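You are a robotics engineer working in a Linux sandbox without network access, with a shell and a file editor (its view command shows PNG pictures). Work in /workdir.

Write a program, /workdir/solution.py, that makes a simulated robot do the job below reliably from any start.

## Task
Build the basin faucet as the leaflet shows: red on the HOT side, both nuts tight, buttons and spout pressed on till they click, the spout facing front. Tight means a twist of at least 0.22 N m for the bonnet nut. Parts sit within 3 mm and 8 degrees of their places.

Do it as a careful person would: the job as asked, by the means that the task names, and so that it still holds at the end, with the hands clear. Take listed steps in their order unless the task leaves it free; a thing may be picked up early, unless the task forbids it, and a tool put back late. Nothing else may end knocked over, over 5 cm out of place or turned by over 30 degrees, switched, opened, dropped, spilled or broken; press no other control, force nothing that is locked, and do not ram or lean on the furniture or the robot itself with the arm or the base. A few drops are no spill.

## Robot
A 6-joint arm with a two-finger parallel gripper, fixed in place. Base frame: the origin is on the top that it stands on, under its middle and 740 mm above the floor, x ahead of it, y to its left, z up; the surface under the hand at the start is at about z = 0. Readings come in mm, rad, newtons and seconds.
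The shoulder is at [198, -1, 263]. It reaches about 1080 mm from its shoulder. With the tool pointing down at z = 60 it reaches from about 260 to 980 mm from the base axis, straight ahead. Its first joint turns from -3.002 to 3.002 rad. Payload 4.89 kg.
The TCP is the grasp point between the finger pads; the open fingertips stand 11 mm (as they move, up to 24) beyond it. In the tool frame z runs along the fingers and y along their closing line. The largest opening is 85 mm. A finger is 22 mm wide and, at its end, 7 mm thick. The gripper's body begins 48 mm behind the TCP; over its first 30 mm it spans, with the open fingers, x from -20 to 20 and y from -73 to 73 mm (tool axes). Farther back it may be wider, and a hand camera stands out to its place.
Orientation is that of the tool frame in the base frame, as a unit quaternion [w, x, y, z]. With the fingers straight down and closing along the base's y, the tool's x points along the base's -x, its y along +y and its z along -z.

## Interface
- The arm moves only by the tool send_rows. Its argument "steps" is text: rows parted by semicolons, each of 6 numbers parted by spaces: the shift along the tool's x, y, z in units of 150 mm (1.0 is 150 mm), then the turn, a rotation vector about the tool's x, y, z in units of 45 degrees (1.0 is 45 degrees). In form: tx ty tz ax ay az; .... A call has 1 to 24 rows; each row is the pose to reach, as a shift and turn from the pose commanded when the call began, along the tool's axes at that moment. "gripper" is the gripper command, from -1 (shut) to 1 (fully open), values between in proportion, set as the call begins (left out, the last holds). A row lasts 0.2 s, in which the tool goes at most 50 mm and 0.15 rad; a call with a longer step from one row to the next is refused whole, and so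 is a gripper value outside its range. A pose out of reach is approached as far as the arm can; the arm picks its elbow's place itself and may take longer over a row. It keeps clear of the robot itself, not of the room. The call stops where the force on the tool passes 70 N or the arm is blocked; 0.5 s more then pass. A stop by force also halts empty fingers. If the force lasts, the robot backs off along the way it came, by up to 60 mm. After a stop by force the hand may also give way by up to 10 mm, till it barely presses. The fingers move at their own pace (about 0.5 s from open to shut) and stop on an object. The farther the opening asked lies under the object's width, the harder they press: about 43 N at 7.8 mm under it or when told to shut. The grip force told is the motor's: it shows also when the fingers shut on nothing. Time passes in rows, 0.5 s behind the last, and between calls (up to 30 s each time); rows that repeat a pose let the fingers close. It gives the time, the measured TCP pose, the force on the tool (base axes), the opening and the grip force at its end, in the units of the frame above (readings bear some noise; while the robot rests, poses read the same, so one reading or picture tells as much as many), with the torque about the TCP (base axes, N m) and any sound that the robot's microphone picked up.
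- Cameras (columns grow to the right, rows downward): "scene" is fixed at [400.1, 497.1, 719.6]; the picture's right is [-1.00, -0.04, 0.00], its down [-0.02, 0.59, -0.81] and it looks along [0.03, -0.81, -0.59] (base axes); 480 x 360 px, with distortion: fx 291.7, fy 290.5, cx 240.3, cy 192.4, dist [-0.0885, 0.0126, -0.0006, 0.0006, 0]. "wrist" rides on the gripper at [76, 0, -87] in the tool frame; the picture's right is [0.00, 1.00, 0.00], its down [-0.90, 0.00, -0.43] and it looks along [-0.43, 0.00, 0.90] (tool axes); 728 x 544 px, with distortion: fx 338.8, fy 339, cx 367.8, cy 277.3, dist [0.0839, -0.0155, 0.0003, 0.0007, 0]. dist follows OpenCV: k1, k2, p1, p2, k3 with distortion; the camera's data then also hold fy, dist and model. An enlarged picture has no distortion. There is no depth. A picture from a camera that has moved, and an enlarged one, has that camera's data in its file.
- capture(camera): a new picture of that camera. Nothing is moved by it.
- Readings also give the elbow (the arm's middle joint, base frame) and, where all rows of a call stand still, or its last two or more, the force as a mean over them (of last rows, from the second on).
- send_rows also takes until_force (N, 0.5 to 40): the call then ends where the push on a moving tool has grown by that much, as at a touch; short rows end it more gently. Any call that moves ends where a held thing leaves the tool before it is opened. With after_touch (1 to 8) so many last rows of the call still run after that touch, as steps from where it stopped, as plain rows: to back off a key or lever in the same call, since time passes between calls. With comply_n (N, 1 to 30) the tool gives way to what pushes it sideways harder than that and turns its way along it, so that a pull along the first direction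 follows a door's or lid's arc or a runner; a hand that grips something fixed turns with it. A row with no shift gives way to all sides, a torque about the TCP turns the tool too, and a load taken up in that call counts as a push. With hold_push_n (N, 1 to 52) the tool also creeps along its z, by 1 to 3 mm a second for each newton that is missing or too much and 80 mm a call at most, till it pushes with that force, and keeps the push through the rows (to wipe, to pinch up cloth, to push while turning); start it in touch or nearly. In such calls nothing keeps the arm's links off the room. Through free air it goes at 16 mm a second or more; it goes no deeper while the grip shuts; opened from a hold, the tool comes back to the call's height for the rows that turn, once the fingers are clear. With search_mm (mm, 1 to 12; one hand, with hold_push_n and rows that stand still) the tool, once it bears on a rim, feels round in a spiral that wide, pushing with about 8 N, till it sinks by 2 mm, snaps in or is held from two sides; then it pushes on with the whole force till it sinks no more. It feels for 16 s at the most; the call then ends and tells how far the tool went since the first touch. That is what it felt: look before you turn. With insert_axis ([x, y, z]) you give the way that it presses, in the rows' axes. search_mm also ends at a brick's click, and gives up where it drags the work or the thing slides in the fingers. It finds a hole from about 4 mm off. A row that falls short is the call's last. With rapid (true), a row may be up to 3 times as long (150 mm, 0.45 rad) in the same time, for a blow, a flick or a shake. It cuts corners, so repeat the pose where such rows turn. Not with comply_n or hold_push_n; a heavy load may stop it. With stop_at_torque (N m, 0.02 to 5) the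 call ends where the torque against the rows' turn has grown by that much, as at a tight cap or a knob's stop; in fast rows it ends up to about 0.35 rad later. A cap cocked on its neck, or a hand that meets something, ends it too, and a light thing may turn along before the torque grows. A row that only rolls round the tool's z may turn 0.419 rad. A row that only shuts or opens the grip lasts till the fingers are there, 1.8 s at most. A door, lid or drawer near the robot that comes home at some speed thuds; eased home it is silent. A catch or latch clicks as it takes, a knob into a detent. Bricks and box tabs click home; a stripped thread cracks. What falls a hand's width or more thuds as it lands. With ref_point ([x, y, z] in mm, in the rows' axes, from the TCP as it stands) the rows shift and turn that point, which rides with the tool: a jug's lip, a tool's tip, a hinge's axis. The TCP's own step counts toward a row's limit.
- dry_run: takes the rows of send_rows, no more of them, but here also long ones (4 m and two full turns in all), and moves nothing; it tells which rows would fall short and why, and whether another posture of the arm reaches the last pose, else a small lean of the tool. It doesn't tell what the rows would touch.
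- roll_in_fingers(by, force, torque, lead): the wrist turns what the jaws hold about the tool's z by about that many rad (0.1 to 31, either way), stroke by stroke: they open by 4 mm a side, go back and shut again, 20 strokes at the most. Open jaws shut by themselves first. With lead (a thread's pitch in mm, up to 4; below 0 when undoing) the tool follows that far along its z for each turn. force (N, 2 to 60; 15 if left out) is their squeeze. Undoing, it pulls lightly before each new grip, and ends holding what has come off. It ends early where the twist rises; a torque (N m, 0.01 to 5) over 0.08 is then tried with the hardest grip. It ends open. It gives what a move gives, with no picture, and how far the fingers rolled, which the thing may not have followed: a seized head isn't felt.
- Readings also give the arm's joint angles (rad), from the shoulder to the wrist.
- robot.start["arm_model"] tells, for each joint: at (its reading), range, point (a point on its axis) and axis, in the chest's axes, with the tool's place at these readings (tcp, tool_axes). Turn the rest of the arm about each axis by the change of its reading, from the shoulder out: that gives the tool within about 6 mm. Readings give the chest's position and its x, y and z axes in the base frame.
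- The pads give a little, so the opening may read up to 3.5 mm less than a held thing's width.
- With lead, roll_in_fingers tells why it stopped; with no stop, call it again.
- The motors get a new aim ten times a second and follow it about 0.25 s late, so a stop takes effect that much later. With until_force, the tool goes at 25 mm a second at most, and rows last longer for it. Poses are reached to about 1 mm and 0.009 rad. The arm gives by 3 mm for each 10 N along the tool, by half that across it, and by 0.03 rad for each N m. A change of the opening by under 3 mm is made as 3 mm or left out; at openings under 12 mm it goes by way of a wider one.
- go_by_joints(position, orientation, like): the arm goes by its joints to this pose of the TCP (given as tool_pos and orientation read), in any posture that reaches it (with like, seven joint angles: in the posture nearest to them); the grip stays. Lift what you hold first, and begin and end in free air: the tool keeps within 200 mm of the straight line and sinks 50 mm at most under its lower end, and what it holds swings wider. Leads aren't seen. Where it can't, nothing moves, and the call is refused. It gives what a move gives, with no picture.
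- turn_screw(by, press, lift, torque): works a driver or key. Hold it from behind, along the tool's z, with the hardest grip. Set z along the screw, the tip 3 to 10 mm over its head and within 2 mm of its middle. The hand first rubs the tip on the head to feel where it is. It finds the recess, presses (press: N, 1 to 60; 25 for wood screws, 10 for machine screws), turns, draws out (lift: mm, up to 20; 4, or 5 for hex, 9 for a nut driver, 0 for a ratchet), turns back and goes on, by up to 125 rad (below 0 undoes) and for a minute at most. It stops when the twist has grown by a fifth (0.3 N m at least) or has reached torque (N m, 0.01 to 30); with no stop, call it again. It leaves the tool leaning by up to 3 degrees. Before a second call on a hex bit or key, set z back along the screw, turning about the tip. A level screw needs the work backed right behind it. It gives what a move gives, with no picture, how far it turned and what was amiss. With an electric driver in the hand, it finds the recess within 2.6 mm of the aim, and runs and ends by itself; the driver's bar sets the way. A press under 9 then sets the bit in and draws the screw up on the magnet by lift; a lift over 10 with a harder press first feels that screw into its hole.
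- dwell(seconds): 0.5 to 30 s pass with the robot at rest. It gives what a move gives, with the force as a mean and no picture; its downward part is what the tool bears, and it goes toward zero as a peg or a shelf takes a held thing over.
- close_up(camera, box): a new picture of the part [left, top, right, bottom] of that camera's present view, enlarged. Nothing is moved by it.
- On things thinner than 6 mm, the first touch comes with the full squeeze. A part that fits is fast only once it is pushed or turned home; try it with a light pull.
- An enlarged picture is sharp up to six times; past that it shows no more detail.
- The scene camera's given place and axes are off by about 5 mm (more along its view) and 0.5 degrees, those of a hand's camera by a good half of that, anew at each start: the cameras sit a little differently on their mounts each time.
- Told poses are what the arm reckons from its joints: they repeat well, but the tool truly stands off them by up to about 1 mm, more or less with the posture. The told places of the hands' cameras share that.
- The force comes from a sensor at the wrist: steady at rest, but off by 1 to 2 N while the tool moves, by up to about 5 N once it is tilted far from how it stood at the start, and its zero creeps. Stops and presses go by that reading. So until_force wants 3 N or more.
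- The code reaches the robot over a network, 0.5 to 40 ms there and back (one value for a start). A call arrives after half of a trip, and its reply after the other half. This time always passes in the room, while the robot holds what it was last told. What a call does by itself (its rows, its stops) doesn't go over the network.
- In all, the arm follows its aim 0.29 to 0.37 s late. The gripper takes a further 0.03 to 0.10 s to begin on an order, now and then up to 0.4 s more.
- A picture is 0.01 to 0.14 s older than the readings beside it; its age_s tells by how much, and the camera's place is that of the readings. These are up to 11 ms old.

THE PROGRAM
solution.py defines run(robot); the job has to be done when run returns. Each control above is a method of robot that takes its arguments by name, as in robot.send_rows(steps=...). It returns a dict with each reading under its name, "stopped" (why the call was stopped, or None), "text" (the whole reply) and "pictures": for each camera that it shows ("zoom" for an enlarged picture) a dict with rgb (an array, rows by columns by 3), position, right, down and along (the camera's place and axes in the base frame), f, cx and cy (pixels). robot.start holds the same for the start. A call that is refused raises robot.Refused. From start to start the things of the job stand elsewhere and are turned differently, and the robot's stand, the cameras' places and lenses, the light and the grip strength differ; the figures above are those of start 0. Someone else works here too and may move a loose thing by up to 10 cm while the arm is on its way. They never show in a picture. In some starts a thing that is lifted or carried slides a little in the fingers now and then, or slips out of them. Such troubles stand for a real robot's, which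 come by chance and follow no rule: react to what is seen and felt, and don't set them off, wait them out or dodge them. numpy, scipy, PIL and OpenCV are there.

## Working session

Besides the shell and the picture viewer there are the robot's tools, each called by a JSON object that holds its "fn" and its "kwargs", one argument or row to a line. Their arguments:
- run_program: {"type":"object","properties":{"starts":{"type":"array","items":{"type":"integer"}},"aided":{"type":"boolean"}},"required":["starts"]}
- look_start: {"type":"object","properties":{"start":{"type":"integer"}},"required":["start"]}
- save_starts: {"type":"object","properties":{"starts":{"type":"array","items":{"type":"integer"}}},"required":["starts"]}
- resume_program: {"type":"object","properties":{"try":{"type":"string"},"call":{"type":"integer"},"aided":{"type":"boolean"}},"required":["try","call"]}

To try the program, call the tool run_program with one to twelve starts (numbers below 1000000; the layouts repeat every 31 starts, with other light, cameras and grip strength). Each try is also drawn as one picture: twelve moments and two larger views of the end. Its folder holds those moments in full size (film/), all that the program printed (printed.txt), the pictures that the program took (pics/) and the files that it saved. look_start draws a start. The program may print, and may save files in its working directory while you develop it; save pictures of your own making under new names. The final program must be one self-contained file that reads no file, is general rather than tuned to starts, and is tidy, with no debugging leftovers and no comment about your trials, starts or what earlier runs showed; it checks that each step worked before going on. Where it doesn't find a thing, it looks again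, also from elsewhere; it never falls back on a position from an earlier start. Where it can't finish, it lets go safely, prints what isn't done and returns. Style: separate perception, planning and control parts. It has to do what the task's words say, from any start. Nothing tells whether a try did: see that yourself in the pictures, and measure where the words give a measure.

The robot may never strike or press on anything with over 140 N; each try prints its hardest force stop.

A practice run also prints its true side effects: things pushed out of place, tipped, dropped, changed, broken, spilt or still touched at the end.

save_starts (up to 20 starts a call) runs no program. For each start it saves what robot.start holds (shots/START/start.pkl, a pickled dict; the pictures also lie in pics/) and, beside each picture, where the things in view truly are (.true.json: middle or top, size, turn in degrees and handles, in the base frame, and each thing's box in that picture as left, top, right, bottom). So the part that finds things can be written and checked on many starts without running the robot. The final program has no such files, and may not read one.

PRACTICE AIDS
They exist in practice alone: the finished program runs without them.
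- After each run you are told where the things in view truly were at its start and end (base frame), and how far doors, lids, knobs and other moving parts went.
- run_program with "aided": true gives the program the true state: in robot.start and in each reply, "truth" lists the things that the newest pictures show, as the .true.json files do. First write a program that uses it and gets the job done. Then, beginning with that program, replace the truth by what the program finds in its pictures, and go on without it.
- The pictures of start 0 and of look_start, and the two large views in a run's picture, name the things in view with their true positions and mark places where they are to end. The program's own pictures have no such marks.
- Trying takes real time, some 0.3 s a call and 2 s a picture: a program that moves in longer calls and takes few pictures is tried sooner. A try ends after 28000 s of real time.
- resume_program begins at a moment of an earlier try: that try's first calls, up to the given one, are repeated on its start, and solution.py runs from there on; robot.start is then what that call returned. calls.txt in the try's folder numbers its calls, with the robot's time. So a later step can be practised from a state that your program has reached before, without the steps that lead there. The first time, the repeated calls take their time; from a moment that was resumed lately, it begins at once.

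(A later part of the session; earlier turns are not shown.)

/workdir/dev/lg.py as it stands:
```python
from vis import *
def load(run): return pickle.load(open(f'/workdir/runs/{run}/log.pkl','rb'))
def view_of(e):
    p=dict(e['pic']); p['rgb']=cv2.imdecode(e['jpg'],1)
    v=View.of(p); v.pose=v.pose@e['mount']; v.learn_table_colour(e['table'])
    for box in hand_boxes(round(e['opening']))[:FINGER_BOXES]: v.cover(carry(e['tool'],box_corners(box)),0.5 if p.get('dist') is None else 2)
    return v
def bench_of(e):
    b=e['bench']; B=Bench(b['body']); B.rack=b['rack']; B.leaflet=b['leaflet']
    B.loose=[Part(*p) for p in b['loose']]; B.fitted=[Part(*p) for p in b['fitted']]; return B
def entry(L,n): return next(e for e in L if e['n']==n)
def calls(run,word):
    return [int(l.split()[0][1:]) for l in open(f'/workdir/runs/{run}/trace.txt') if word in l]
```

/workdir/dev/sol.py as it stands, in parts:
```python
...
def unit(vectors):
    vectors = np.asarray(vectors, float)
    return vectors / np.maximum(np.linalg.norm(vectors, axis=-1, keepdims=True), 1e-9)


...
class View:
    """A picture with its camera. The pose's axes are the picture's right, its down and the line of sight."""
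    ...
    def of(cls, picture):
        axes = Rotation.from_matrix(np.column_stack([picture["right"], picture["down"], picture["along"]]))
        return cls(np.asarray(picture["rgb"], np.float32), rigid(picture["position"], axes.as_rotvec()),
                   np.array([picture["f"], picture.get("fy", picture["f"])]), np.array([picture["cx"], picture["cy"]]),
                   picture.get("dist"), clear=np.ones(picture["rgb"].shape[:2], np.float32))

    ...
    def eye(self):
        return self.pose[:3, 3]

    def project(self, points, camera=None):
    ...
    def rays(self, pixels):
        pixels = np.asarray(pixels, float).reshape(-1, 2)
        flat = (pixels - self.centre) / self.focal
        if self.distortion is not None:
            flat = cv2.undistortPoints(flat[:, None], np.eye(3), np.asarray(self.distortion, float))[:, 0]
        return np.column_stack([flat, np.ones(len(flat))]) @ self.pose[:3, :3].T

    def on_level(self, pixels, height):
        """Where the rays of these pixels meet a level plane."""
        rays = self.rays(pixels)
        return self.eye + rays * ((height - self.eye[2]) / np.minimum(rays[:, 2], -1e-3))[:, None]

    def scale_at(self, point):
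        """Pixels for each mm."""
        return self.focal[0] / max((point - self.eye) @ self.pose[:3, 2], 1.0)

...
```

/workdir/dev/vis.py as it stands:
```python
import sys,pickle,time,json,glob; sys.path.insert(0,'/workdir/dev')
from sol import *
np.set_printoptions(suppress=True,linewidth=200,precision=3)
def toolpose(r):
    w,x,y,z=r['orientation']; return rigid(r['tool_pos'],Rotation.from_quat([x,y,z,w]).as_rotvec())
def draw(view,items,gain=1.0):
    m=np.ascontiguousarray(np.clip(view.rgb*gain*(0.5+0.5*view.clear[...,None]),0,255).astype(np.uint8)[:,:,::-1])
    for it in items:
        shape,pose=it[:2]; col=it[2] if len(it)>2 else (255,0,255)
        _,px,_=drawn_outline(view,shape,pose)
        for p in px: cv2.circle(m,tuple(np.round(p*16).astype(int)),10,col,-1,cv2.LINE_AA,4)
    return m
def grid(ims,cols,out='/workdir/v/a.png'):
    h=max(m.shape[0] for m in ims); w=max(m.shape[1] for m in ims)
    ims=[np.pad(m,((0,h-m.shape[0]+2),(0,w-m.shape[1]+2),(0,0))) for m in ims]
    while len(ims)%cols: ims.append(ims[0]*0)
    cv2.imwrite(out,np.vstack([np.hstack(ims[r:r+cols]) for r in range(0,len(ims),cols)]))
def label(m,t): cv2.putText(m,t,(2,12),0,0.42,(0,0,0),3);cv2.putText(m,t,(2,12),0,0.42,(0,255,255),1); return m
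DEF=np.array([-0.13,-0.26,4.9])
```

{"fn": "run_program", "kwargs": {
  "starts": [13,14,16]
}}

```text
start 13: the program ran to its end; ended at 12 s after 38 calls; force stops 0; side effects: none; picture: runs/019_start13/film.png
truly, at the start (base frame, mm): valve cartridge middle [537.0, -424.0, 37.0], turned -41.0 degrees; trim cover middle [227.0, -186.0, 17.0], turned -95.0 degrees; cross handle middle [356.0, -416.0, 9.0], turned -105.0 degrees; valve cartridge middle [611.0, -217.0, 37.0], turned -50.0 degrees; trim cover middle [62.0, -274.0, 17.0], turned 149.0 degrees; cross handle middle [38.0, -444.0, 9.0], turned 61.0 degrees; spout seal middle [423.0, -75.0, 5.0], turned 46.0 degrees; lift rod middle [554.0, -390.0, 63.0], turned 156.0 degrees; bonnet nut middle [539.0, -242.0, 7.0], turned 179.0 degrees; index button middle [145.0, -300.0, 8.0], turned -135.0 degrees; bonnet nut middle [609.0, -146.0, 7.0], turned 45.0 degrees; index button middle [235.0, -350.0, 8.0], turned -57.0 degrees; swan spout middle [488.0, -407.0, 98.0], turned -24.0 degrees
truly, at the end (base frame, mm): trim cover middle [227.0, -186.0, 17.0], turned -95.0 degrees; cross handle middle [356.0, -416.0, 9.0], turned -105.0 degrees; valve cartridge middle [611.0, -217.0, 37.0], turned -50.0 degrees; trim cover middle [62.0, -274.0, 17.0], turned 149.0 degrees; cross handle middle [38.0, -444.0, 9.0], turned 61.0 degrees; lift rod middle [554.0, -390.0, 63.0], turned 156.0 degrees; bonnet nut middle [539.0, -242.0, 7.0], turned 179.0 degrees; index button middle [145.0, -300.0, 8.0], turned -135.0 degrees; bonnet nut middle [609.0, -146.0, 7.0], turned 45.0 degrees; index button middle [235.0, -350.0, 8.0], turned -57.0 degrees; swan spout middle [488.0, -407.0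, 98.0], turned -24.0 degrees
at [599. 110. 330.] None
False fell short
True None

start 14: the program ran to its end; ended at 15 s after 39 calls; force stops 0; side effects: none; picture: runs/019_start14/film.png
truly, at the start (base frame, mm): valve cartridge middle [795.0, -262.0, 37.0], turned -176.0 degrees; trim cover middle [386.0, -145.0, 17.0], turned 83.0 degrees; cross handle middle [244.0, -321.0, 9.0], turned 153.0 degrees; valve cartridge middle [959.0, -219.0, 37.0], turned 70.0 degrees; trim cover middle [421.0, -382.0, 17.0], turned 59.0 degrees; cross handle middle [31.0, -301.0, 9.0], turned -100.0 degrees; spout seal middle [705.0, -281.0, 5.0], turned 151.0 degrees; lift rod middle [581.0, -352.0, 63.0], turned -176.0 degrees; bonnet nut middle [644.0, -96.0, 7.0], turned 143.0 degrees; index button middle [201.0, -433.0, 8.0], turned 162.0 degrees; bonnet nut middle [758.0, -177.0, 7.0], turned -178.0 degrees; index button middle [276.0, -436.0, 8.0], turned -56.0 degrees; swan spout middle [530.0, -397.0, 98.0], turned 4.0 degrees; valve rack middle [608.0, -350.0, 22.0], turned -176.0 degrees; leaflet middle [531.0, -581.0, 133.0], turned 176.0 degrees
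truly, at the end (base frame, mm): valve cartridge middle [795.0, -262.0, 37.0], turned -176.0 degrees; trim cover middle [386.0, -145.0, 17.0], turned 83.0 degrees; cross handle middle [244.0, -321.0, 9.0], turned 153.0 degrees; valve cartridge middle [959.0, -219.0, 37.0], turned 70.0 degrees; trim cover middle [421.0, -382.0, 17.0], turned 59.0 degrees; cross handle middle [31.0, -301.0, 9.0], turned -100.0 degrees; spout seal middle [705.0, -281.0, 5.0], turned 151.0 degrees; lift rod middle [581.0, -352.0, 63.0], turned -176.0 degrees; bonnet nut middle [644.0, -96.0, 7.0], turned 143.0 degrees; index button middle [201.0, -433.0, 8.0], turned 162.0 degrees; bonnet nut middle [758.0, -177.0, 7.0], turned -178.0 degrees; index button middle [276.0, -436.0, 8.0], turned -56.0 degrees; swan spout middle [530.0, -397.0, 98.0], turned 4.0 degrees
at [599. 110. 330.] None
True None
True None

start 16: the program ran to its end; ended at 13 s after 38 calls; force stops 0; side effects: none; picture: runs/019_start16/film.png
truly, at the start (base frame, mm): valve cartridge middle [23.0, 838.0, 37.0], turned 56.0 degrees; trim cover middle [264.0, 298.0, 17.0], turned -107.0 degrees; cross handle middle [380.0, 516.0, 9.0], turned -30.0 degrees; valve cartridge middle [194.0, 672.0, 14.0], turned -100.0 degrees; trim cover middle [147.0, 481.0, 17.0], turned -14.0 degrees; cross handle middle [268.0, 378.0, 9.0], turned -1.0 degrees; spout seal middle [352.0, 677.0, 5.0], turned -108.0 degrees; lift rod middle [346.0, 863.0, 63.0], turned -96.0 degrees; bonnet nut middle [175.0, 764.0, 7.0], turned 74.0 degrees; index button middle [449.0, 197.0, 8.0], turned -66.0 degrees; bonnet nut middle [161.0, 827.0, 7.0], turned -104.0 degrees; index button middle [366.0, 343.0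, 8.0], turned 118.0 degrees; swan spout middle [382.0, 805.0, 98.0], turned 84.0 degrees; leaflet middle [572.0, 514.0, 133.0], turned -102.0 degrees
truly, at the end (base frame, mm): valve cartridge middle [23.0, 838.0, 37.0], turned 56.0 degrees; trim cover middle [264.0, 298.0, 17.0], turned -107.0 degrees; cross handle middle [380.0, 516.0, 9.0], turned -30.0 degrees; valve cartridge middle [194.0, 672.0, 14.0], turned -100.0 degrees; trim cover middle [147.0, 481.0, 17.0], turned -14.0 degrees; cross handle middle [268.0, 378.0, 9.0], turned -1.0 degrees; spout seal middle [352.0, 677.0, 5.0], turned -108.0 degrees; lift rod middle [346.0, 863.0, 63.0], turned -96.0 degrees; bonnet nut middle [175.0, 764.0, 7.0], turned 74.0 degrees; index button middle [449.0, 197.0, 8.0], turned -66.0 degrees; bonnet nut middle [161.0, 827.0, 7.0], turned -104.0 degrees; index button middle [366.0, 343.0, 8.0], turned 118.0 degrees; swan spout middle [382.0, 805.0, 98.0], turned 84.0 degrees
at [ 599. -110.  330.] None
False stopped in row 20: the arm was blocked (hand on something outside); the commanded pose is now the measured one
False stopped in row 6: the arm was blocked; the commanded pose is now the measured one
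```

```bash
cd /workdir && python3 - <<'E'
import pickle,numpy as np,cv2,re
ims=[]
for s in (13,14,16):
    d=pickle.load(open(f'runs/019_start{s}/scan.pkl','rb'))
    if s!=16: ims+=[p['rgb'][:,:,::-1] for p in d['pics']]
    print(s,' '.join(f"({r},{z}):{(re.findall(r'row.? (\d+)',f or '') or ['-'])[0]}" for r,z,ps,f,t in d['out']))
print(d['out'][9][3]); print(d['out'][9][4][-700:])
cv2.imwrite('v/a.png',np.vstack([np.hstack(ims[:2]),np.hstack(ims[2:])]))
E
```

```text
13 (260,25):1 (260,150):21 (260,260):21 (260,360):21 (300,25):17 (300,150):18 (300,260):18 (300,360):18 (350,25):17 (350,150):18 (350,260):18 (350,360):18 (420,25):18 (420,150):19 (420,260):18 (420,360):18 (500,25):19 (500,150):20 (500,260):20 (500,360):20 (600,25):21 (600,150):20 (600,260):19 (600,360):20 (700,25):- (700,150):21 (700,260):20 (700,360):20 (800,25):- (800,150):- (800,260):22 (800,360):22
14 (260,25):1 (260,150):21 (260,260):21 (260,360):21 (300,25):17 (300,150):18 (300,260):18 (300,360):18 (350,25):17 (350,150):17 (350,260):18 (350,360):18 (420,25):18 (420,150):19 (420,260):18 (420,360):18 (500,25):19 (500,150):20 (500,260):20 (500,360):20 (600,25):21 (600,150):20 (600,260):19 (600,360):20 (700,25):- (700,150):21 (700,260):20 (700,360):20 (800,25):- (800,150):- (800,260):22 (800,360):22
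16 (260,25):1 (260,150):14 (260,260):13 (260,360):13 (300,25):- (300,150):20 (300,260):13 (300,360):13 (350,25):- (350,150):24 (350,260):14 (350,360):13 (420,25):- (420,150):- (420,260):23 (420,360):20 (500,25):- (500,150):- (500,260):- (500,360):- (600,25):- (600,150):- (600,260):- (600,360):- (700,25):- (700,150):- (700,260):- (700,360):- (800,25):- (800,150):- (800,260):- (800,360):-
row 24 (row 24: the arm would meet the robot's body; short by 9.0 mm and 0.035 rad; no clear posture reaches the last pose from here; it does with the tool turned by [0.07, -0.262, 0.0] rad about the base axes)
would fall short: row 24 (row 24: the arm would meet the robot's body; short by 9.0 mm and 0.035 rad; no clear posture reaches the last pose from here; it does with the tool turned by [0.07, -0.262, 0.0] rad about the base axes)
```

View /workdir/v/a.png

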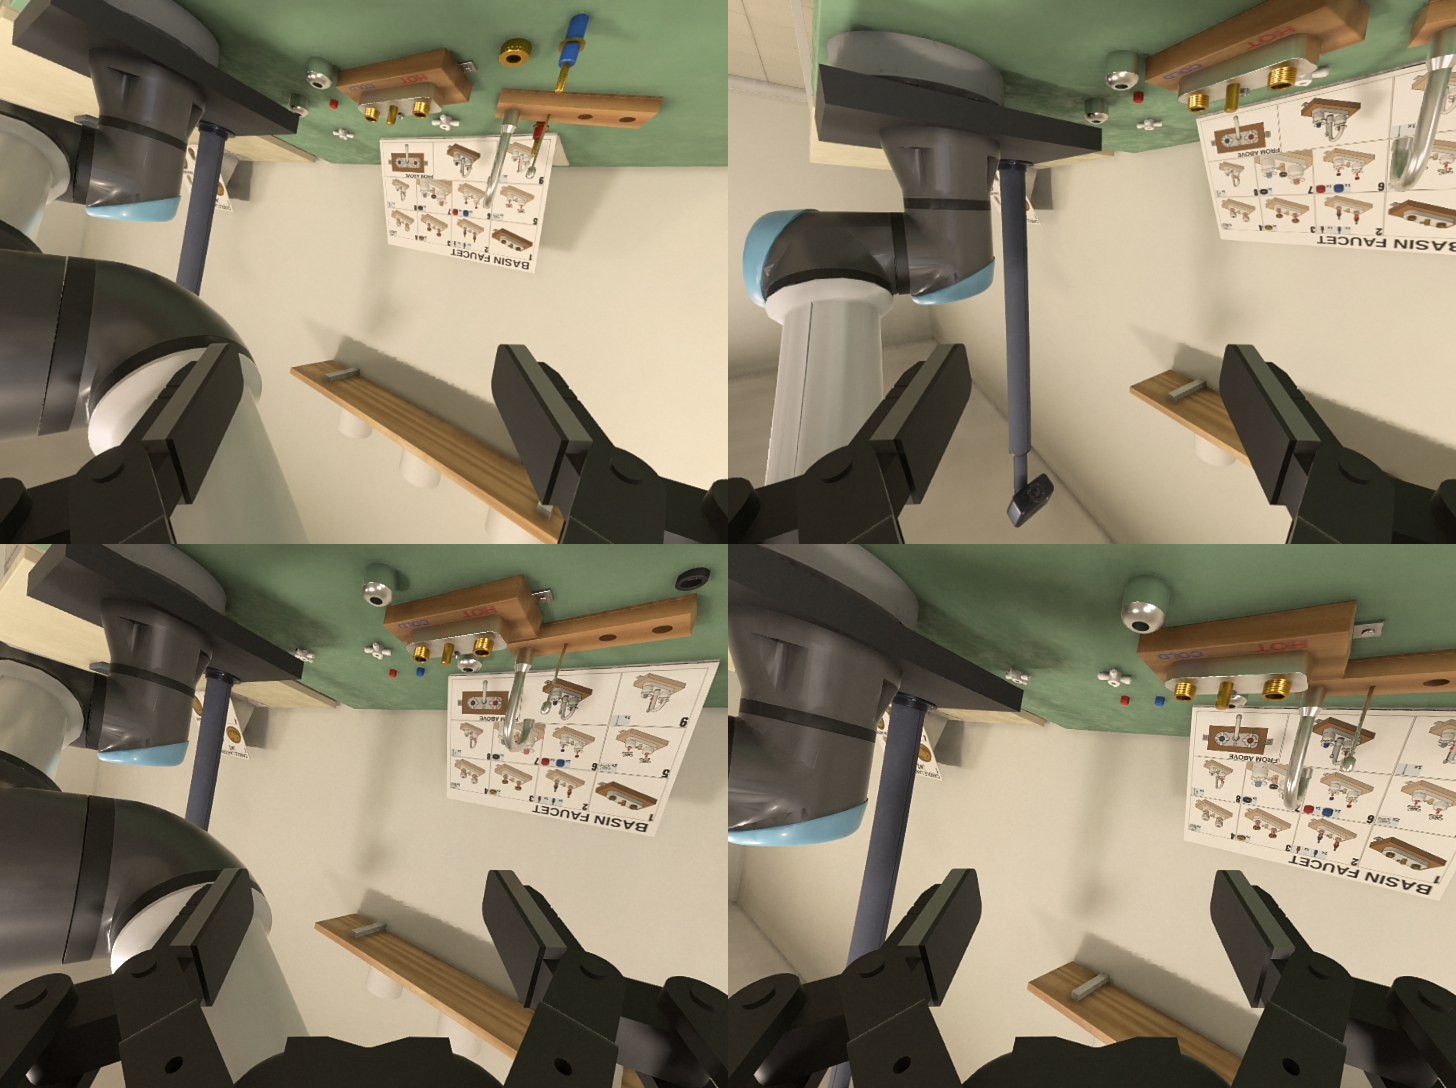

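```bash
cd /workdir && cat > dev/t6.py <<'E'
from lg import *
d=pickle.load(open('/workdir/runs/019_start13/scan.pkl','rb')); e=pickle.load(open('/workdir/runs/019_start14/scan.pkl','rb'))
V=[View.of(p) for p in d['pics']+e['pics']]
def tri(obs):
    A=np.zeros((3,3));b=np.zeros(3)
    for i,px in obs:
        r=unit(V[i].rays(px)[0]); M=np.eye(3)-np.outer(r,r); A+=M; b+=M@V[i].eye
    p=np.linalg.solve(A,b); return p.round(),[np.round(V[i].project(p)-px,1) for i,px in obs]
print([v.eye.round() for v in V])
print('foot',tri([(0,(212,128)),(1,(287,164)),(2,(222,676-544)),(3,(910-728,700-544))]))
for i,px in((0,(212,128)),(1,(287,164)),(2,(222,132)),(3,(182,156))): print(V[i].on_level(px,94).round())
print('shelf front corner',tri([(0,(290,368)),(1,(402,385))]),tri([(2,(315,924-544)),(3,(1028-728,985-544))]))
print('shelf back corner',tri([(0,(331,360)),(1,(1180-728,370))]),tri([(2,(352,912-544)),(3,(1088-728,962-544))]))
# height of post top
for px in ((292,455),(302,500),(290,526),(325,483)):
    r=V[1].rays(px)[0]; foot=V[1].on_level((287,164),94)[0]; t=((foot-V[1].eye)[:2]@r[:2])/(r[:2]@r[:2]); print(px,(V[1].eye+t*r).round())
print(24/V[1].scale_at(foot))
E
cd dev; python3 t6.py; python3 - <<'E'
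import cv2,numpy as np
ims=[cv2.resize(cv2.imread(f'/workdir/shots/{s}/pics/000_scene.png'),(300,225),interpolation=cv2.INTER_AREA) for s in (0,1,6,7,9,10,11,17,20,21,22,23,25,26,28,18)]
cv2.imwrite('/workdir/v/a.png',np.vstack([np.hstack(ims[i:i+4]) for i in range(0,16,4)]))
E
```

```text
[array([744., 215., 290.]), array([610., 160., 198.]), array([744., 214., 289.]), array([579., 158., 210.])]
foot (array([ -40., -148.,  112.]), [array([ 3.9, -0.1]), array([-1.8, -0.4]), array([-2. , -0.4]), array([-0.2,  1.8])])
[[-137. -185.   94.]]
[[-179. -219.   94.]]
[[-116. -188.   94.]]
[[-132. -194.   94.]]
shelf front corner (array([-120., -566.,  756.]), [array([ 1. , -0.3]), array([-1. ,  0.4])]) (array([   4., -541.,  737.]), [array([-0.1,  0. ]), array([ 0.1, -0.1])])
shelf back corner (array([  11., -632.,  679.]), [array([ 4.1, -2.2]), array([-4.2,  2.9])]) (array([ 164., -534.,  619.]), [array([ 5.6, -5. ]), array([-6.3,  6.6])])
(292, 455) [-182. -211.  871.]
(302, 500) [-171. -233. 1014.]
(290, 526) [-186. -203. 1089.]
(325, 483) [-137. -288.  968.]
57.7958809462537
```

View /workdir/v/a.png

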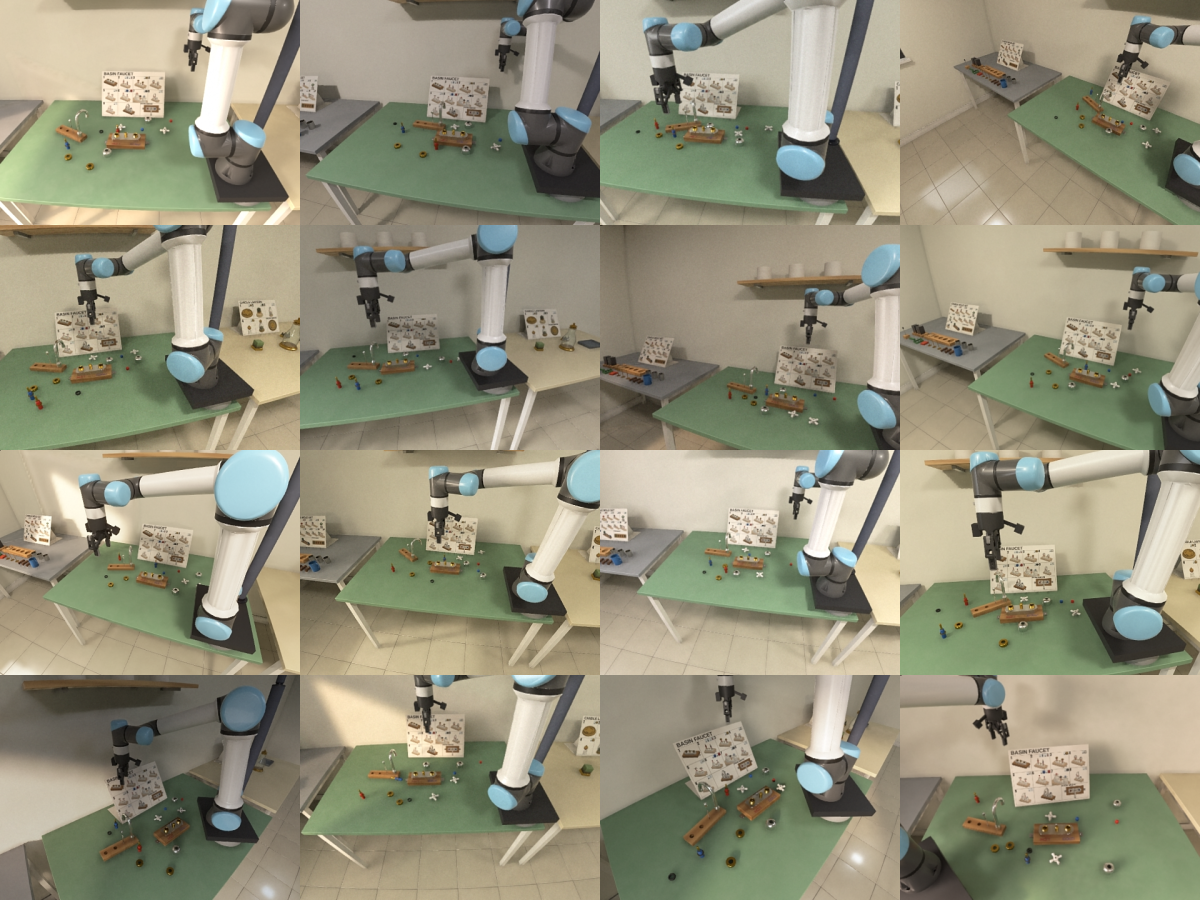

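```bash
cd /workdir && ls && wc -l src/*.py && cat src/00_head.py src/10_shapes.py src/20_view.py
```

```text
dev
pics
runs
shots
solution.py
src
start0
v
   104 src/00_head.py
   275 src/10_shapes.py
   148 src/20_view.py
   170 src/25_fit.py
   133 src/30_overhead.py
   186 src/40_parts.py
    89 src/45_bench.py
    98 src/50_kinematics.py
   315 src/55_planning.py
   142 src/70_arm.py
   414 src/80_skills.py
    20 src/90_run.py
  2094 total
"""Builds the basin faucet as its leaflet shows. Lengths are in mm, angles in rad, forces in N."""
from dataclasses import dataclass, replace
from functools import cache, cached_property
from itertools import product

import cv2
import numpy as np
from scipy.spatial import KDTree
from scipy.spatial.distance import cdist
from scipy.spatial.transform import Rotation

# =====================================================================================================================
# Geometry: poses are 4 x 4 matrices
# =====================================================================================================================

X, Y, Z = np.eye(3)


def rigid(shift=(0, 0, 0), turn=(0, 0, 0)):
    """The pose made of a shift and a rotation vector."""
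    pose = np.eye(4)
    pose[:3, :3] = cv2.Rodrigues(np.array(turn, float))[0]
    pose[:3, 3] = shift
    return pose


def frame(x_axis, z_axis, origin=(0, 0, 0)):
    """The pose with this z axis and an x axis as near as can be to the given one."""
    z = unit(z_axis)
    y = unit(np.cross(z, x_axis))
    pose = np.eye(4)
    pose[:3] = np.column_stack([np.cross(y, z), y, z, origin])
    return pose


def inverse(pose):
    back = np.eye(4)
    back[:3, :3] = pose[:3, :3].T
    back[:3, 3] = -pose[:3, :3].T @ pose[:3, 3]
    return back


def carry(pose, points):
    return np.asarray(points, float) @ pose[:3, :3].T + pose[:3, 3]


def shifted(pose, shift):
    """The pose moved along the axes of its parent frame."""
    moved = pose.copy()
    moved[:3, 3] += shift
    return moved


def turn_of(pose):
    return Rotation.from_matrix(pose[:3, :3]).as_rotvec()


def blend(start, end, share):
    """The pose at this share of the straight way from start to end."""
    step = inverse(start) @ end
    return start @ rigid(share * step[:3, 3], share * turn_of(step))


def unit(vectors):
    vectors = np.asarray(vectors, float)
    return vectors / np.maximum(np.linalg.norm(vectors, axis=-1, keepdims=True), 1e-9)


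def heading(vector):
    return np.arctan2(vector[1], vector[0])


def level(angle):
    return np.array([np.cos(angle), np.sin(angle), 0.0])


def wrap(angle, period=2 * np.pi):
    return (angle + period / 2) % period - period / 2


def angle_between(first, second):
    return float(np.arccos(np.clip(unit(first) @ unit(second), -1, 1)))


def gap(first, second):
    """Level distance between the origins of two poses."""
    return float(np.linalg.norm(first[:2, 3] - second[:2, 3]))


def separation(first, second):
    """How far two poses are apart, with a turn counted as its sweep at 100 mm."""
    step = inverse(first) @ second
    return float(np.linalg.norm(step[:3, 3]) + 100 * np.linalg.norm(cv2.Rodrigues(step[:3, :3])[0]))


def lattice(xs, ys, zs):
    return np.stack(np.meshgrid(xs, ys, zs, indexing="ij"), -1).reshape(-1, 3).astype(float)


def ramp(values, low, high):
    """0 at low, 1 at high, straight in between."""
    return np.clip((values - low) / (high - low), 0, 1)


# =====================================================================================================================
# Models: the solids that pictures are compared with and that the hand has to keep clear of
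# =====================================================================================================================


class Turned:
    """A solid of revolution. Its profile runs anticlockwise in (radius, height); a corner may name the material
    from there on, and a fourth entry marks a crease that shows in pictures."""

    def __init__(self, *profile, pose=None):
        self.pose = np.eye(4) if pose is None else pose
        self.corners = np.array([corner[:2] for corner in profile], float)
        self.creases = np.array([len(corner) > 3 for corner in profile])
        self.materials = []
        for corner in profile:
            self.materials.append(corner[2] if len(corner) > 2 and corner[2] else self.materials[-1])
        self.spans = np.roll(self.corners, -1, 0) - self.corners
        self.normals = unit(self.spans[:, ::-1] * [1, -1])
        self.low = self.corners[:, 1].min() - 1
        mirrored = [((self.corners * [side, 1] + [30, -self.low]) * 10).round().astype(np.int32) for side in (1, -1)]
        section = np.zeros((int((self.corners[:, 1].max() + 1 - self.low) * 10), 600), np.uint8)
        for half in mirrored:
            cv2.fillPoly(section, [half], 1)
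        self.section = cv2.erode(section, np.ones((5, 5), np.uint8))[:, 300:] > 0

    def contains(self, points):
        rows = np.clip((points[..., 2] - self.low) * 10, 0, len(self.section) - 1).astype(int)
        columns = np.minimum(np.hypot(points[..., 0], points[..., 1]) * 10, 299).astype(int)
        return self.section[rows, columns]

    def _along(self, index, spacing):
        count = max(1, round(np.linalg.norm(self.spans[index]) / spacing))
        return self.corners[index] + np.outer((np.arange(count) + 0.5) / count, self.spans[index])

    @staticmethod
    def _ring(radius, spacing):
        angles = np.linspace(0, 2 * np.pi, max(8, round(2 * np.pi * radius / spacing)), endpoint=False)
        return np.column_stack([np.cos(angles), np.sin(angles), 0 * angles])

    def outline(self, eye, spacing):
        """Points and tangents of the creases and of the silhouette, as seen from the eye."""
        points, tangents = [np.zeros((0, 3))], [np.zeros((0, 3))]
        for index, (radius, height) in enumerate(self.corners):
            if radius > 0:
                out = self._ring(radius, spacing)
                ring = radius * out + height * Z
                before, after = (((eye - ring) * (n[0] * out + n[1] * Z)).sum(1) > 0
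                                 for n in self.normals[[index - 1, index]])
                shown = before | after if self.creases[index] else before ^ after
                points.append(ring[shown])
                tangents.append(np.cross(Z, out[shown]))
            outward, upward = self.normals[index]
            if outward > 0.05:
                radii, heights = self._along(index, spacing).T
                cosine = (radii - upward * (eye[2] - heights) / outward) / max(np.hypot(*eye[:2]), 1e-6)
                shown = np.abs(cosine) < 0.97
                for side in (1, -1):
                    angles = heading(eye) + side * np.arccos(cosine[shown])
                    out = np.column_stack([np.cos(angles), np.sin(angles), 0 * angles])
                    points.append(radii[shown, None] * out + heights[shown, None] * Z)
                    tangents.append(self.spans[index, 0] * out + self.spans[index, 1] * Z)
        return np.vstack(points), unit(np.vstack(tangents))

    def skin(self, spacing):
        """Points of the surface, their normals times their areas, and their materials."""
        points, normals, materials = [], [], []
        for index, normal in enumerate(self.normals):
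            circles = self._along(index, spacing)
            for radius, height in circles[circles[:, 0] > 0]:
                out = self._ring(radius, spacing)
                area = 2 * np.pi * radius / len(out) * np.linalg.norm(self.spans[index]) / len(circles)
                points.append(radius * out + height * Z)
                normals.append(area * (normal[0] * out + normal[1] * Z))
                materials += [self.materials[index]] * len(out)
        return np.vstack(points), np.vstack(normals), np.array(materials)


class Pipe:
    """A bent chrome tube whose axis lies in the x-z plane."""

    def __init__(self, path, radius):
        self.path, self.radius, self.pose = np.array(path, float), radius, np.eye(4)

    def _axis(self, spacing):
        run = np.r_[0, np.cumsum(np.linalg.norm(np.diff(self.path, axis=0), axis=1))]
        at = np.arange(spacing / 2, run[-1], spacing)
        points = np.column_stack([np.interp(at, run, coordinate) for coordinate in self.path.T])
        return points, unit(np.gradient(points, axis=0))

    def contains(self, points):
        inside = np.zeros(points.shape[:-1], bool)
        near = np.abs(points[..., 1]) < self.radius
        apart = np.linalg.norm(points[near][:, None] - self._axis(5)[0], axis=-1).min(1)
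        inside[near] = apart < self.radius - 0.5
        return inside

    def outline(self, eye, spacing):
        points, tangents = self._axis(spacing)
        aside = self.radius * unit(np.cross(tangents, eye - points))
        return np.vstack([points + aside, points - aside]), np.vstack([tangents, tangents])

    def skin(self, spacing):
        points, tangents = self._axis(2 * spacing)
        angles = np.linspace(0, 2 * np.pi, 12, endpoint=False)
        normals = np.vstack([np.cos(a) * Y + np.sin(a) * np.cross(Y, tangents) for a in angles])
        area = 2 * np.pi * self.radius / len(angles) * 2 * spacing
        return np.tile(points, (12, 1)) + self.radius * normals, area * normals, np.full(len(normals), "chrome")


class Slab:
    """A block about the z axis; the straight stretches of its upper edges show in pictures."""

    def __init__(self, length, width, bottom, top, material, rounding=0):
        self.half, self.bottom, self.top = np.array([length, width]) / 2, bottom, top
        self.material, self.rounding, self.pose = material, rounding, np.eye(4)

    def contains(self, points):
        return ((np.abs(points[..., :2]) < self.half - 0.3).all(-1)
                & (points[..., 2] > self.bottom) & (points[..., 2] < self.top - 0.3))

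    def outline(self, eye, spacing):
        a, b = self.half
        xs, ys = (np.arange(self.rounding + 2 - h, h - self.rounding - 2, 2 * spacing) for h in self.half)
        long, short = lattice(xs, [-b, b], [self.top]), lattice([-a, a], ys, [self.top])
        return np.vstack([long, short]), np.vstack([np.tile(X, (len(long), 1)), np.tile(Y, (len(short), 1))])

    def skin(self, spacing):
        points = lattice(*(np.arange(3 - h, h - 2, 3 * spacing) for h in self.half), [self.top])
        return points, np.tile(9 * spacing ** 2 * Z, (len(points), 1)), np.full(len(points), self.material)


class Shape:
    """Several solids that make one thing."""

    def __init__(self, *solids, spacing=1.2):
        self.solids, self.spacing = solids, spacing

    @cached_property
    def skin(self):
        pieces = [(solid.pose, *solid.skin(2.0)) for solid in self.solids]
        return (np.vstack([carry(pose, points) for pose, points, _, _ in pieces]),
                np.vstack([normals @ pose[:3, :3].T for pose, _, normals, _ in pieces]),
                np.concatenate([materials for _, _, _, materials in pieces]))

    @cached_property
    def hull(self):
        """The surface thinned out to about one point in each 3 mm."""
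        points = self.skin[0]
        return points[np.unique((points / 3).round(), axis=0, return_index=True)[1]]

    @cached_property
    def middle(self):
        return (self.skin[0].min(0) + self.skin[0].max(0)) / 2

    @cached_property
    def radius(self):
        return np.linalg.norm(self.skin[0] - self.middle, axis=1).max()

    def hides(self, points, eye, depth=None):
        """Which points the shape covers from the eye."""
        steps = np.geomspace(0.6, depth or 2 * self.radius, 48)
        rays = points[:, None] + steps[:, None] * unit(eye - points)[:, None]
        return np.any([solid.contains(carry(inverse(solid.pose), rays)).any(1) for solid in self.solids], 0)

    def outline(self, eye):
        pieces = [(solid.pose, *solid.outline(carry(inverse(solid.pose), eye), self.spacing)) for solid in self.solids]
        points = np.vstack([carry(pose, points) for pose, points, _ in pieces])
        tangents = np.vstack([tangents @ pose[:3, :3].T for pose, _, tangents in pieces])
        shown = ~self.hides(points, eye)
        return points[shown], tangents[shown]

    def face(self, eye, most=260):
        """Points of the surface that the eye sees, with their apparent areas and their materials."""
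        points, normals, materials = self.skin
        areas = (normals * unit(eye - points)).sum(1)
        chosen = np.flatnonzero(areas > 0.15 * np.linalg.norm(normals, axis=1))
        chosen = chosen[np.linspace(0, len(chosen) - 1, min(most, len(chosen))).astype(int)]
        chosen = chosen[~self.hides(points[chosen], eye)]
        return points[chosen], areas[chosen], materials[chosen]


CREASE = True


def cartridge_shape(colour):
    return Shape(Turned((0, 0, colour), (8, 0), (9, 1), (9, 26, "any"), (12.5, 26, None, CREASE),
                        (12.5, 29, None, CREASE), (8.5, 29, colour, CREASE), (8.5, 46), (7.5, 47),
                        (4, 47, "any", CREASE), (4, 73), (3, 74), (0, 74)))


def button_shape(colour):
    return Shape(Turned((0, 9, "any"), (4.3, 9), (4.3, 0, colour, CREASE), (9, 0), (9, 10), (8.5, 13.5), (5, 14.7),
                        (0, 15.2)), spacing=0.8)


def handle_shape():
    hub = Turned((4.3, 0, "white", CREASE), (10.5, 0), (10.5, 17), (9.5, 18), (4.3, 18, "any", CREASE))
    arms = [Turned((0, 9, "white"), (3.8, 9), (5.7, 23.5), (5.7, 26), (3.3, 28.5), (0, 28.5),
                   pose=frame(Z, level(k * np.pi / 2), 9.5 * Z)) for k in range(4)]
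    return Shape(hub, *arms)


def spout_shape():
    bend = [(40 - 40 * np.cos(a), 0, 106 + 40 * np.sin(a)) for a in np.linspace(0, np.pi, 9)]
    socket = Turned((7.8, 0, "chrome"), (12.5, 0), (12.5, 24, None, CREASE), (9.5, 34, None, CREASE), (7.8, 34))
    nozzle = Turned((0, 0, "chrome"), (10, 0), (10, 14, None, CREASE), (0, 14), pose=rigid((80, 0, 82)))
    return Shape(socket, nozzle, Pipe([(0, 0, 34), *bend, (80, 0, 96)], 8), spacing=2.0)


BOSS_X = {"red": -52.0, "blue": 52.0}
PLATE_TOP, BOSS_TOP, SPIGOT_TOP, GUIDE_TOP = 50.0, 64.0, 78.0, 55.0
SPIGOT_AT, GUIDE_AT = (0.0, -6.0), (0.0, 18.0)
THREAD_PITCH, THREAD_LENGTH = 1.5, 4.5

# The body's x runs from HOT to COLD, its y to the back.
BODY = Shape(
    Slab(160, 54, 28, PLATE_TOP, "any", rounding=28),
    *(Turned((9.5, 40, "any"), (13.3, 40), (13.3, PLATE_TOP, "brass"), (13.3, BOSS_TOP - 1), (12.5, BOSS_TOP),
             (9.5, BOSS_TOP, "any", CREASE), pose=rigid((x, 0, 0))) for x in BOSS_X.values()),
    Turned((0, 40, "brass"), (7.5, 40), (7.5, SPIGOT_TOP - 1.2), (6.3, SPIGOT_TOP), (0, SPIGOT_TOP),
           pose=rigid((*SPIGOT_AT, 0))))
RACK = Shape(
    Slab(210, 55, 0, 22, "wood"),
    *(Turned((9.5, 21.9, "any"), (10, 21.9), (10, 22), (9.5, 22, None, CREASE), pose=rigid((x, 0, 0)))
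      for x in (-78.75, -26.25)))
RACK_TOP = 22.0
RACKED = {"spout": (78.75, 0, RACK_TOP), "rod": (26.25, 0, 4)}

SHAPES = {
    "red cartridge": cartridge_shape("red"),
    "blue cartridge": cartridge_shape("blue"),
    "nut": Shape(Turned((13.5, 0, "brass", CREASE), (18, 0), (18, 13.3), (17.3, 14), (9, 14, "any", CREASE),
                        (9, 7), (13.5, 7))),
    "cover": Shape(Turned((0, 26, "any"), (20, 22), (20, 0, None, CREASE), (22.5, 0), (22.5, 24), (21.6, 27.8),
                          (19, 31, "white"), (15.1, 33.2), (10.5, 34), (9, 34, "any", CREASE), (9, 33.5, "dark"), (0, 33.5))),
    "handle": handle_shape(),
    "red button": button_shape("red"),
    "blue button": button_shape("blue"),
    "seal": Shape(Turned((7.8, 1, "rubber"), (8.8, 0), (11.5, 0), (12.5, 1), (12.5, 8), (11.5, 9), (8.8, 9),
                         (7.8, 8)), spacing=1.0),
    "spout": spout_shape(),
    "rod": Shape(Turned((0, 0, "chrome"), (2, 0), (2, 100), (4.5, 100), (6.5, 103), (6.5, 115),
                        (4, 118, None, CREASE), (0, 118))),
}
# How far a part's axis leans, in degrees, in each way that it can lie other than standing.
TOPPLED_LEANS = {"red cartridge": (82, 100), "blue cartridge": (82, 100), "red button": (90, 180), "blue button": (90, 180),
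                 "nut": (90, 180), "cover": (90, 180), "handle": (), "seal": (90,), "rod": (87,), "spout": ()}

MOST_OPENING, FINGER_BOXES, CAMERA_AT = 85.0, 10, (76, 0, -87)


def fingertip(opening):
    """How far the fingertips stand beyond the TCP."""
    return float(np.sqrt(57.15 ** 2 - (opening / 2 - 5) ** 2) - 32.5)


@cache
def hand_boxes(opening):
    """The hand as boxes in the tool frame, each as its lowest and highest corner: pads, other finger links, the rest."""
    tip, inner = fingertip(opening), opening / 2
    finger = [((-11, inner, tip - 37.5), (11, inner + 7, tip)),
              ((-7, inner + 7, tip - 38), (7, inner + 13, tip - 7)),
              ((-14, inner + 1, tip - 47), (14, inner + 14, tip - 38)),
              ((-14, inner + 10, tip - 62), (14, inner + 33, tip - 43)),
              ((-20, min(inner, 8), -60), (20, inner + 36, tip - 58))]
    mirrored = [((a[0], -b[1], a[2]), (b[0], -a[1], b[2])) for a, b in finger]
    rest = [((-20, -74, -98), (20, 74, -48)), ((-38, -38, -200), (38, 38, -98)), ((-58, -15, -121), (-33, 15, -79)),
            ((38, -15, -124), (100, 15, -81))]
    return np.array([box for pair in zip(finger, mirrored) for box in pair] + rest, float)


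def box_corners(box):
    return lattice(*box.T)


# =====================================================================================================================
# Perception: pictures
# =====================================================================================================================

DIRECTIONS = 12


@dataclass
class View:
    """A picture with its camera. The pose's axes are the picture's right, its down and the line of sight."""
    rgb: np.ndarray
    pose: np.ndarray
    focal: np.ndarray
    centre: np.ndarray
    distortion: np.ndarray = None
    table_colour: np.ndarray = None
    clear: np.ndarray = None

    @classmethod
    def of(cls, picture):
        axes = Rotation.from_matrix(np.column_stack([picture["right"], picture["down"], picture["along"]]))
        return cls(np.asarray(picture["rgb"], np.float32), rigid(picture["position"], axes.as_rotvec()),
                   np.array([picture["f"], picture.get("fy", picture["f"])]), np.array([picture["cx"], picture["cy"]]),
                   picture.get("dist"), clear=np.ones(picture["rgb"].shape[:2], np.float32))

    @property
    def eye(self):
        return self.pose[:3, 3]

    def project(self, points, camera=None):
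        camera = self.pose if camera is None else camera
        local = (np.asarray(points, float) - camera[:3, 3]) @ camera[:3, :3]
        flat = local[..., :2] / np.maximum(local[..., 2:], 1e-3)
        if self.distortion is not None:
            k1, k2, p1, p2, k3 = self.distortion
            x, y = np.clip(flat[..., 0], -2, 2), np.clip(flat[..., 1], -2, 2)
            r2 = np.minimum(x * x + y * y, 2.4)
            flat = flat * (1 + r2 * (k1 + r2 * (k2 + r2 * k3)))[..., None] + np.stack(
                [2 * p1 * x * y + p2 * (r2 + 2 * x * x), 2 * p2 * x * y + p1 * (r2 + 2 * y * y)], -1)
        return np.clip(flat * self.focal + self.centre, -1e4, 1e4)

    def rays(self, pixels):
        pixels = np.asarray(pixels, float).reshape(-1, 2)
        flat = (pixels - self.centre) / self.focal
        if self.distortion is not None:
            flat = cv2.undistortPoints(flat[:, None], np.eye(3), np.asarray(self.distortion, float))[:, 0]
        return np.column_stack([flat, np.ones(len(flat))]) @ self.pose[:3, :3].T

    def on_level(self, pixels, height):
        """Where the rays of these pixels meet a level plane."""
        rays = self.rays(pixels)
        return self.eye + rays * ((height - self.eye[2]) / np.minimum(rays[:, 2], -1e-3))[:, None]

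    def scale_at(self, point):
        """Pixels for each mm."""
        return self.focal[0] / max((point - self.eye) @ self.pose[:3, 2], 1.0)

    def shows(self, points):
        pixels = self.project(np.reshape(points, (-1, 1, 3)))
        return sample(self.clear, pixels, cv2.BORDER_CONSTANT)[:, 0] > 0.9

    def cover(self, points, margin):
        """Marks the hull of these points, widened by so many mm, as not showing the work."""
        points = points[unit(points - self.eye) @ self.pose[:3, 2] > 0.3]
        if len(points) > 2:
            hull = cv2.convexHull(self.project(points).round().astype(np.int32))
            cv2.fillConvexPoly(self.clear, hull, 0)
            cv2.polylines(self.clear, [hull], True, 0, 1 + min(200, int(2 * margin * self.scale_at(points.mean(0)))))

    def speckle(self, points, margin):
        """Marks so many mm round each of these points as not showing the work."""
        points = points[unit(points - self.eye) @ self.pose[:3, 2] > 0.3]
        for point, pixel in zip(points, self.project(points).round().astype(int)):
            cv2.circle(self.clear, tuple(map(int, pixel)), 1 + min(200, int(margin * self.scale_at(point))), 0, -1)

    def copy(self):
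        return replace(self, clear=self.clear.copy())

    def window(self, point, radius, scale):
        """The surroundings of a point, redrawn as by a camera that looks straight at it with so many px a mm."""
        half = int(radius * scale)
        window = View(None, frame(self.pose[:3, 0], point - self.eye, self.eye),
                      np.full(2, scale * np.linalg.norm(point - self.eye)), np.full(2, float(half)),
                      table_colour=self.table_colour)
        grid = np.dstack(np.meshgrid(*[np.arange(2 * half + 1)] * 2))
        pixels = self.project(self.eye + window.rays(grid)).reshape(grid.shape)
        shrink = self.scale_at(point) / scale
        source = cv2.GaussianBlur(self.rgb, (0, 0), 0.4 * shrink) if shrink > 1.3 else self.rgb
        window.rgb = sample(source, pixels, cv2.BORDER_REPLICATE, cv2.INTER_CUBIC).clip(0, 255)
        window.clear = sample(self.clear, pixels, cv2.BORDER_CONSTANT)
        return window

    @cached_property
    def smooth(self):
        return cv2.GaussianBlur(self.rgb, (0, 0), 0.9)

    @cached_property
    def colour(self):
        """For each pixel the logarithms of red over green, of blue over green, and of green."""
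        red, green, blue = cv2.split(np.log(self.smooth + 8))
        return np.dstack([red - green, blue - green, green])

    def learn_table_colour(self, otherwise):
        colours = self.colour[::3, ::3].reshape(-1, 3)
        green = colours[(colours[:, 0] + colours[:, 1] < -0.16) & (colours[:, 0] < 0) & (np.abs(colours[:, 1] + 0.25) < 0.25)]
        self.table_colour = np.median(green, 0) if len(green) > 0.08 * len(colours) else otherwise

    @cached_property
    def materials(self):
        """For each material, how much each pixel looks like it, from 0 to 1."""
        warm, cool, light = cv2.split((self.colour - self.table_colour).astype(np.float32))
        table = ramp(warm, 0.17, 0.08) * ramp(np.abs(cool), 0.35, 0.2)
        neutral = ramp(warm, 0.05, 0.13) * ramp(warm, 0.5, 0.38) * ramp(cool, -0.12, 0.02)
        glint = ramp(self.smooth[..., 1], 205, 235)
        return {
            "any": np.ones_like(warm),
            "table": table,
            "wood": ramp(warm, 0.3, 0.42) * ramp(warm, 1.15, 0.95) * ramp(cool, 0.15, 0.03) * ramp(cool, -0.75, -0.55),
            "red": ramp(warm, 0.6, 0.95) * ramp(cool, -0.55, -0.25),
            "blue": ramp(cool, 0.35, 0.55) * ramp(warm, 0.2, 0.05),
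            "brass": np.maximum(ramp(cool, -0.2, -0.5), 0.8 * glint),
            "white": neutral * ramp(light, -0.7, -0.3),
            "chrome": np.maximum(0.6, neutral) * ramp(cool, -0.6, -0.35) * ramp(warm, 1.1, 0.8) * ramp(cool, 0.6, 0.4),
            "dark": ramp(light, -0.2, -0.8),
            "rubber": np.maximum(neutral, 0.4) * ramp(light, 0.0, -0.4) * ramp(warm, 0.6, 0.4) * ramp(np.abs(cool), 0.55, 0.35),
        }

    @cached_property
    def edges(self):
        """For each direction, how clearly each pixel lies on an edge that faces that way, from 0 to 1."""
        brightness = cv2.GaussianBlur(self.smooth.mean(2), (0, 0), 2)[..., None] + 25
        dx, dy = (cv2.Sobel(self.smooth, cv2.CV_32F, *order, scale=1 / 8) / brightness for order in ((1, 0), (0, 1)))
        dx, dy = (d - 0.5 * d.mean(2, keepdims=True) for d in (dx, dy))
        xx, xy, yy = (dx * dx).sum(2), (dx * dy).sum(2), (dy * dy).sum(2)
        facing = 0.5 * np.arctan2(2 * xy, xx - yy)
        strength = np.sqrt(np.hypot(xx - yy, 2 * xy))
        ridge = strength / (cv2.dilate(strength, np.ones((3, 3), np.uint8)) + 1e-6)
        edge = ramp(strength, 0.006, 0.035) * ramp(ridge, 0.6, 0.9) * self.clear
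        facings = [(edge * ramp(np.abs(wrap(facing - k * np.pi / DIRECTIONS, np.pi)), 0.5, 0.2)).astype(np.float32)
                   for k in range(DIRECTIONS)]
        return np.stack([np.max([share * cv2.dilate(lines, np.ones((size, size), np.uint8))
                                 for share, size in ((1.0, 1), (0.7, 3), (0.35, 5))], 0) for lines in facings])


def sample(image, pixels, border=cv2.BORDER_REPLICATE, interpolation=cv2.INTER_LINEAR):
    return cv2.remap(image, pixels.astype(np.float32), None, interpolation, borderMode=border)
```

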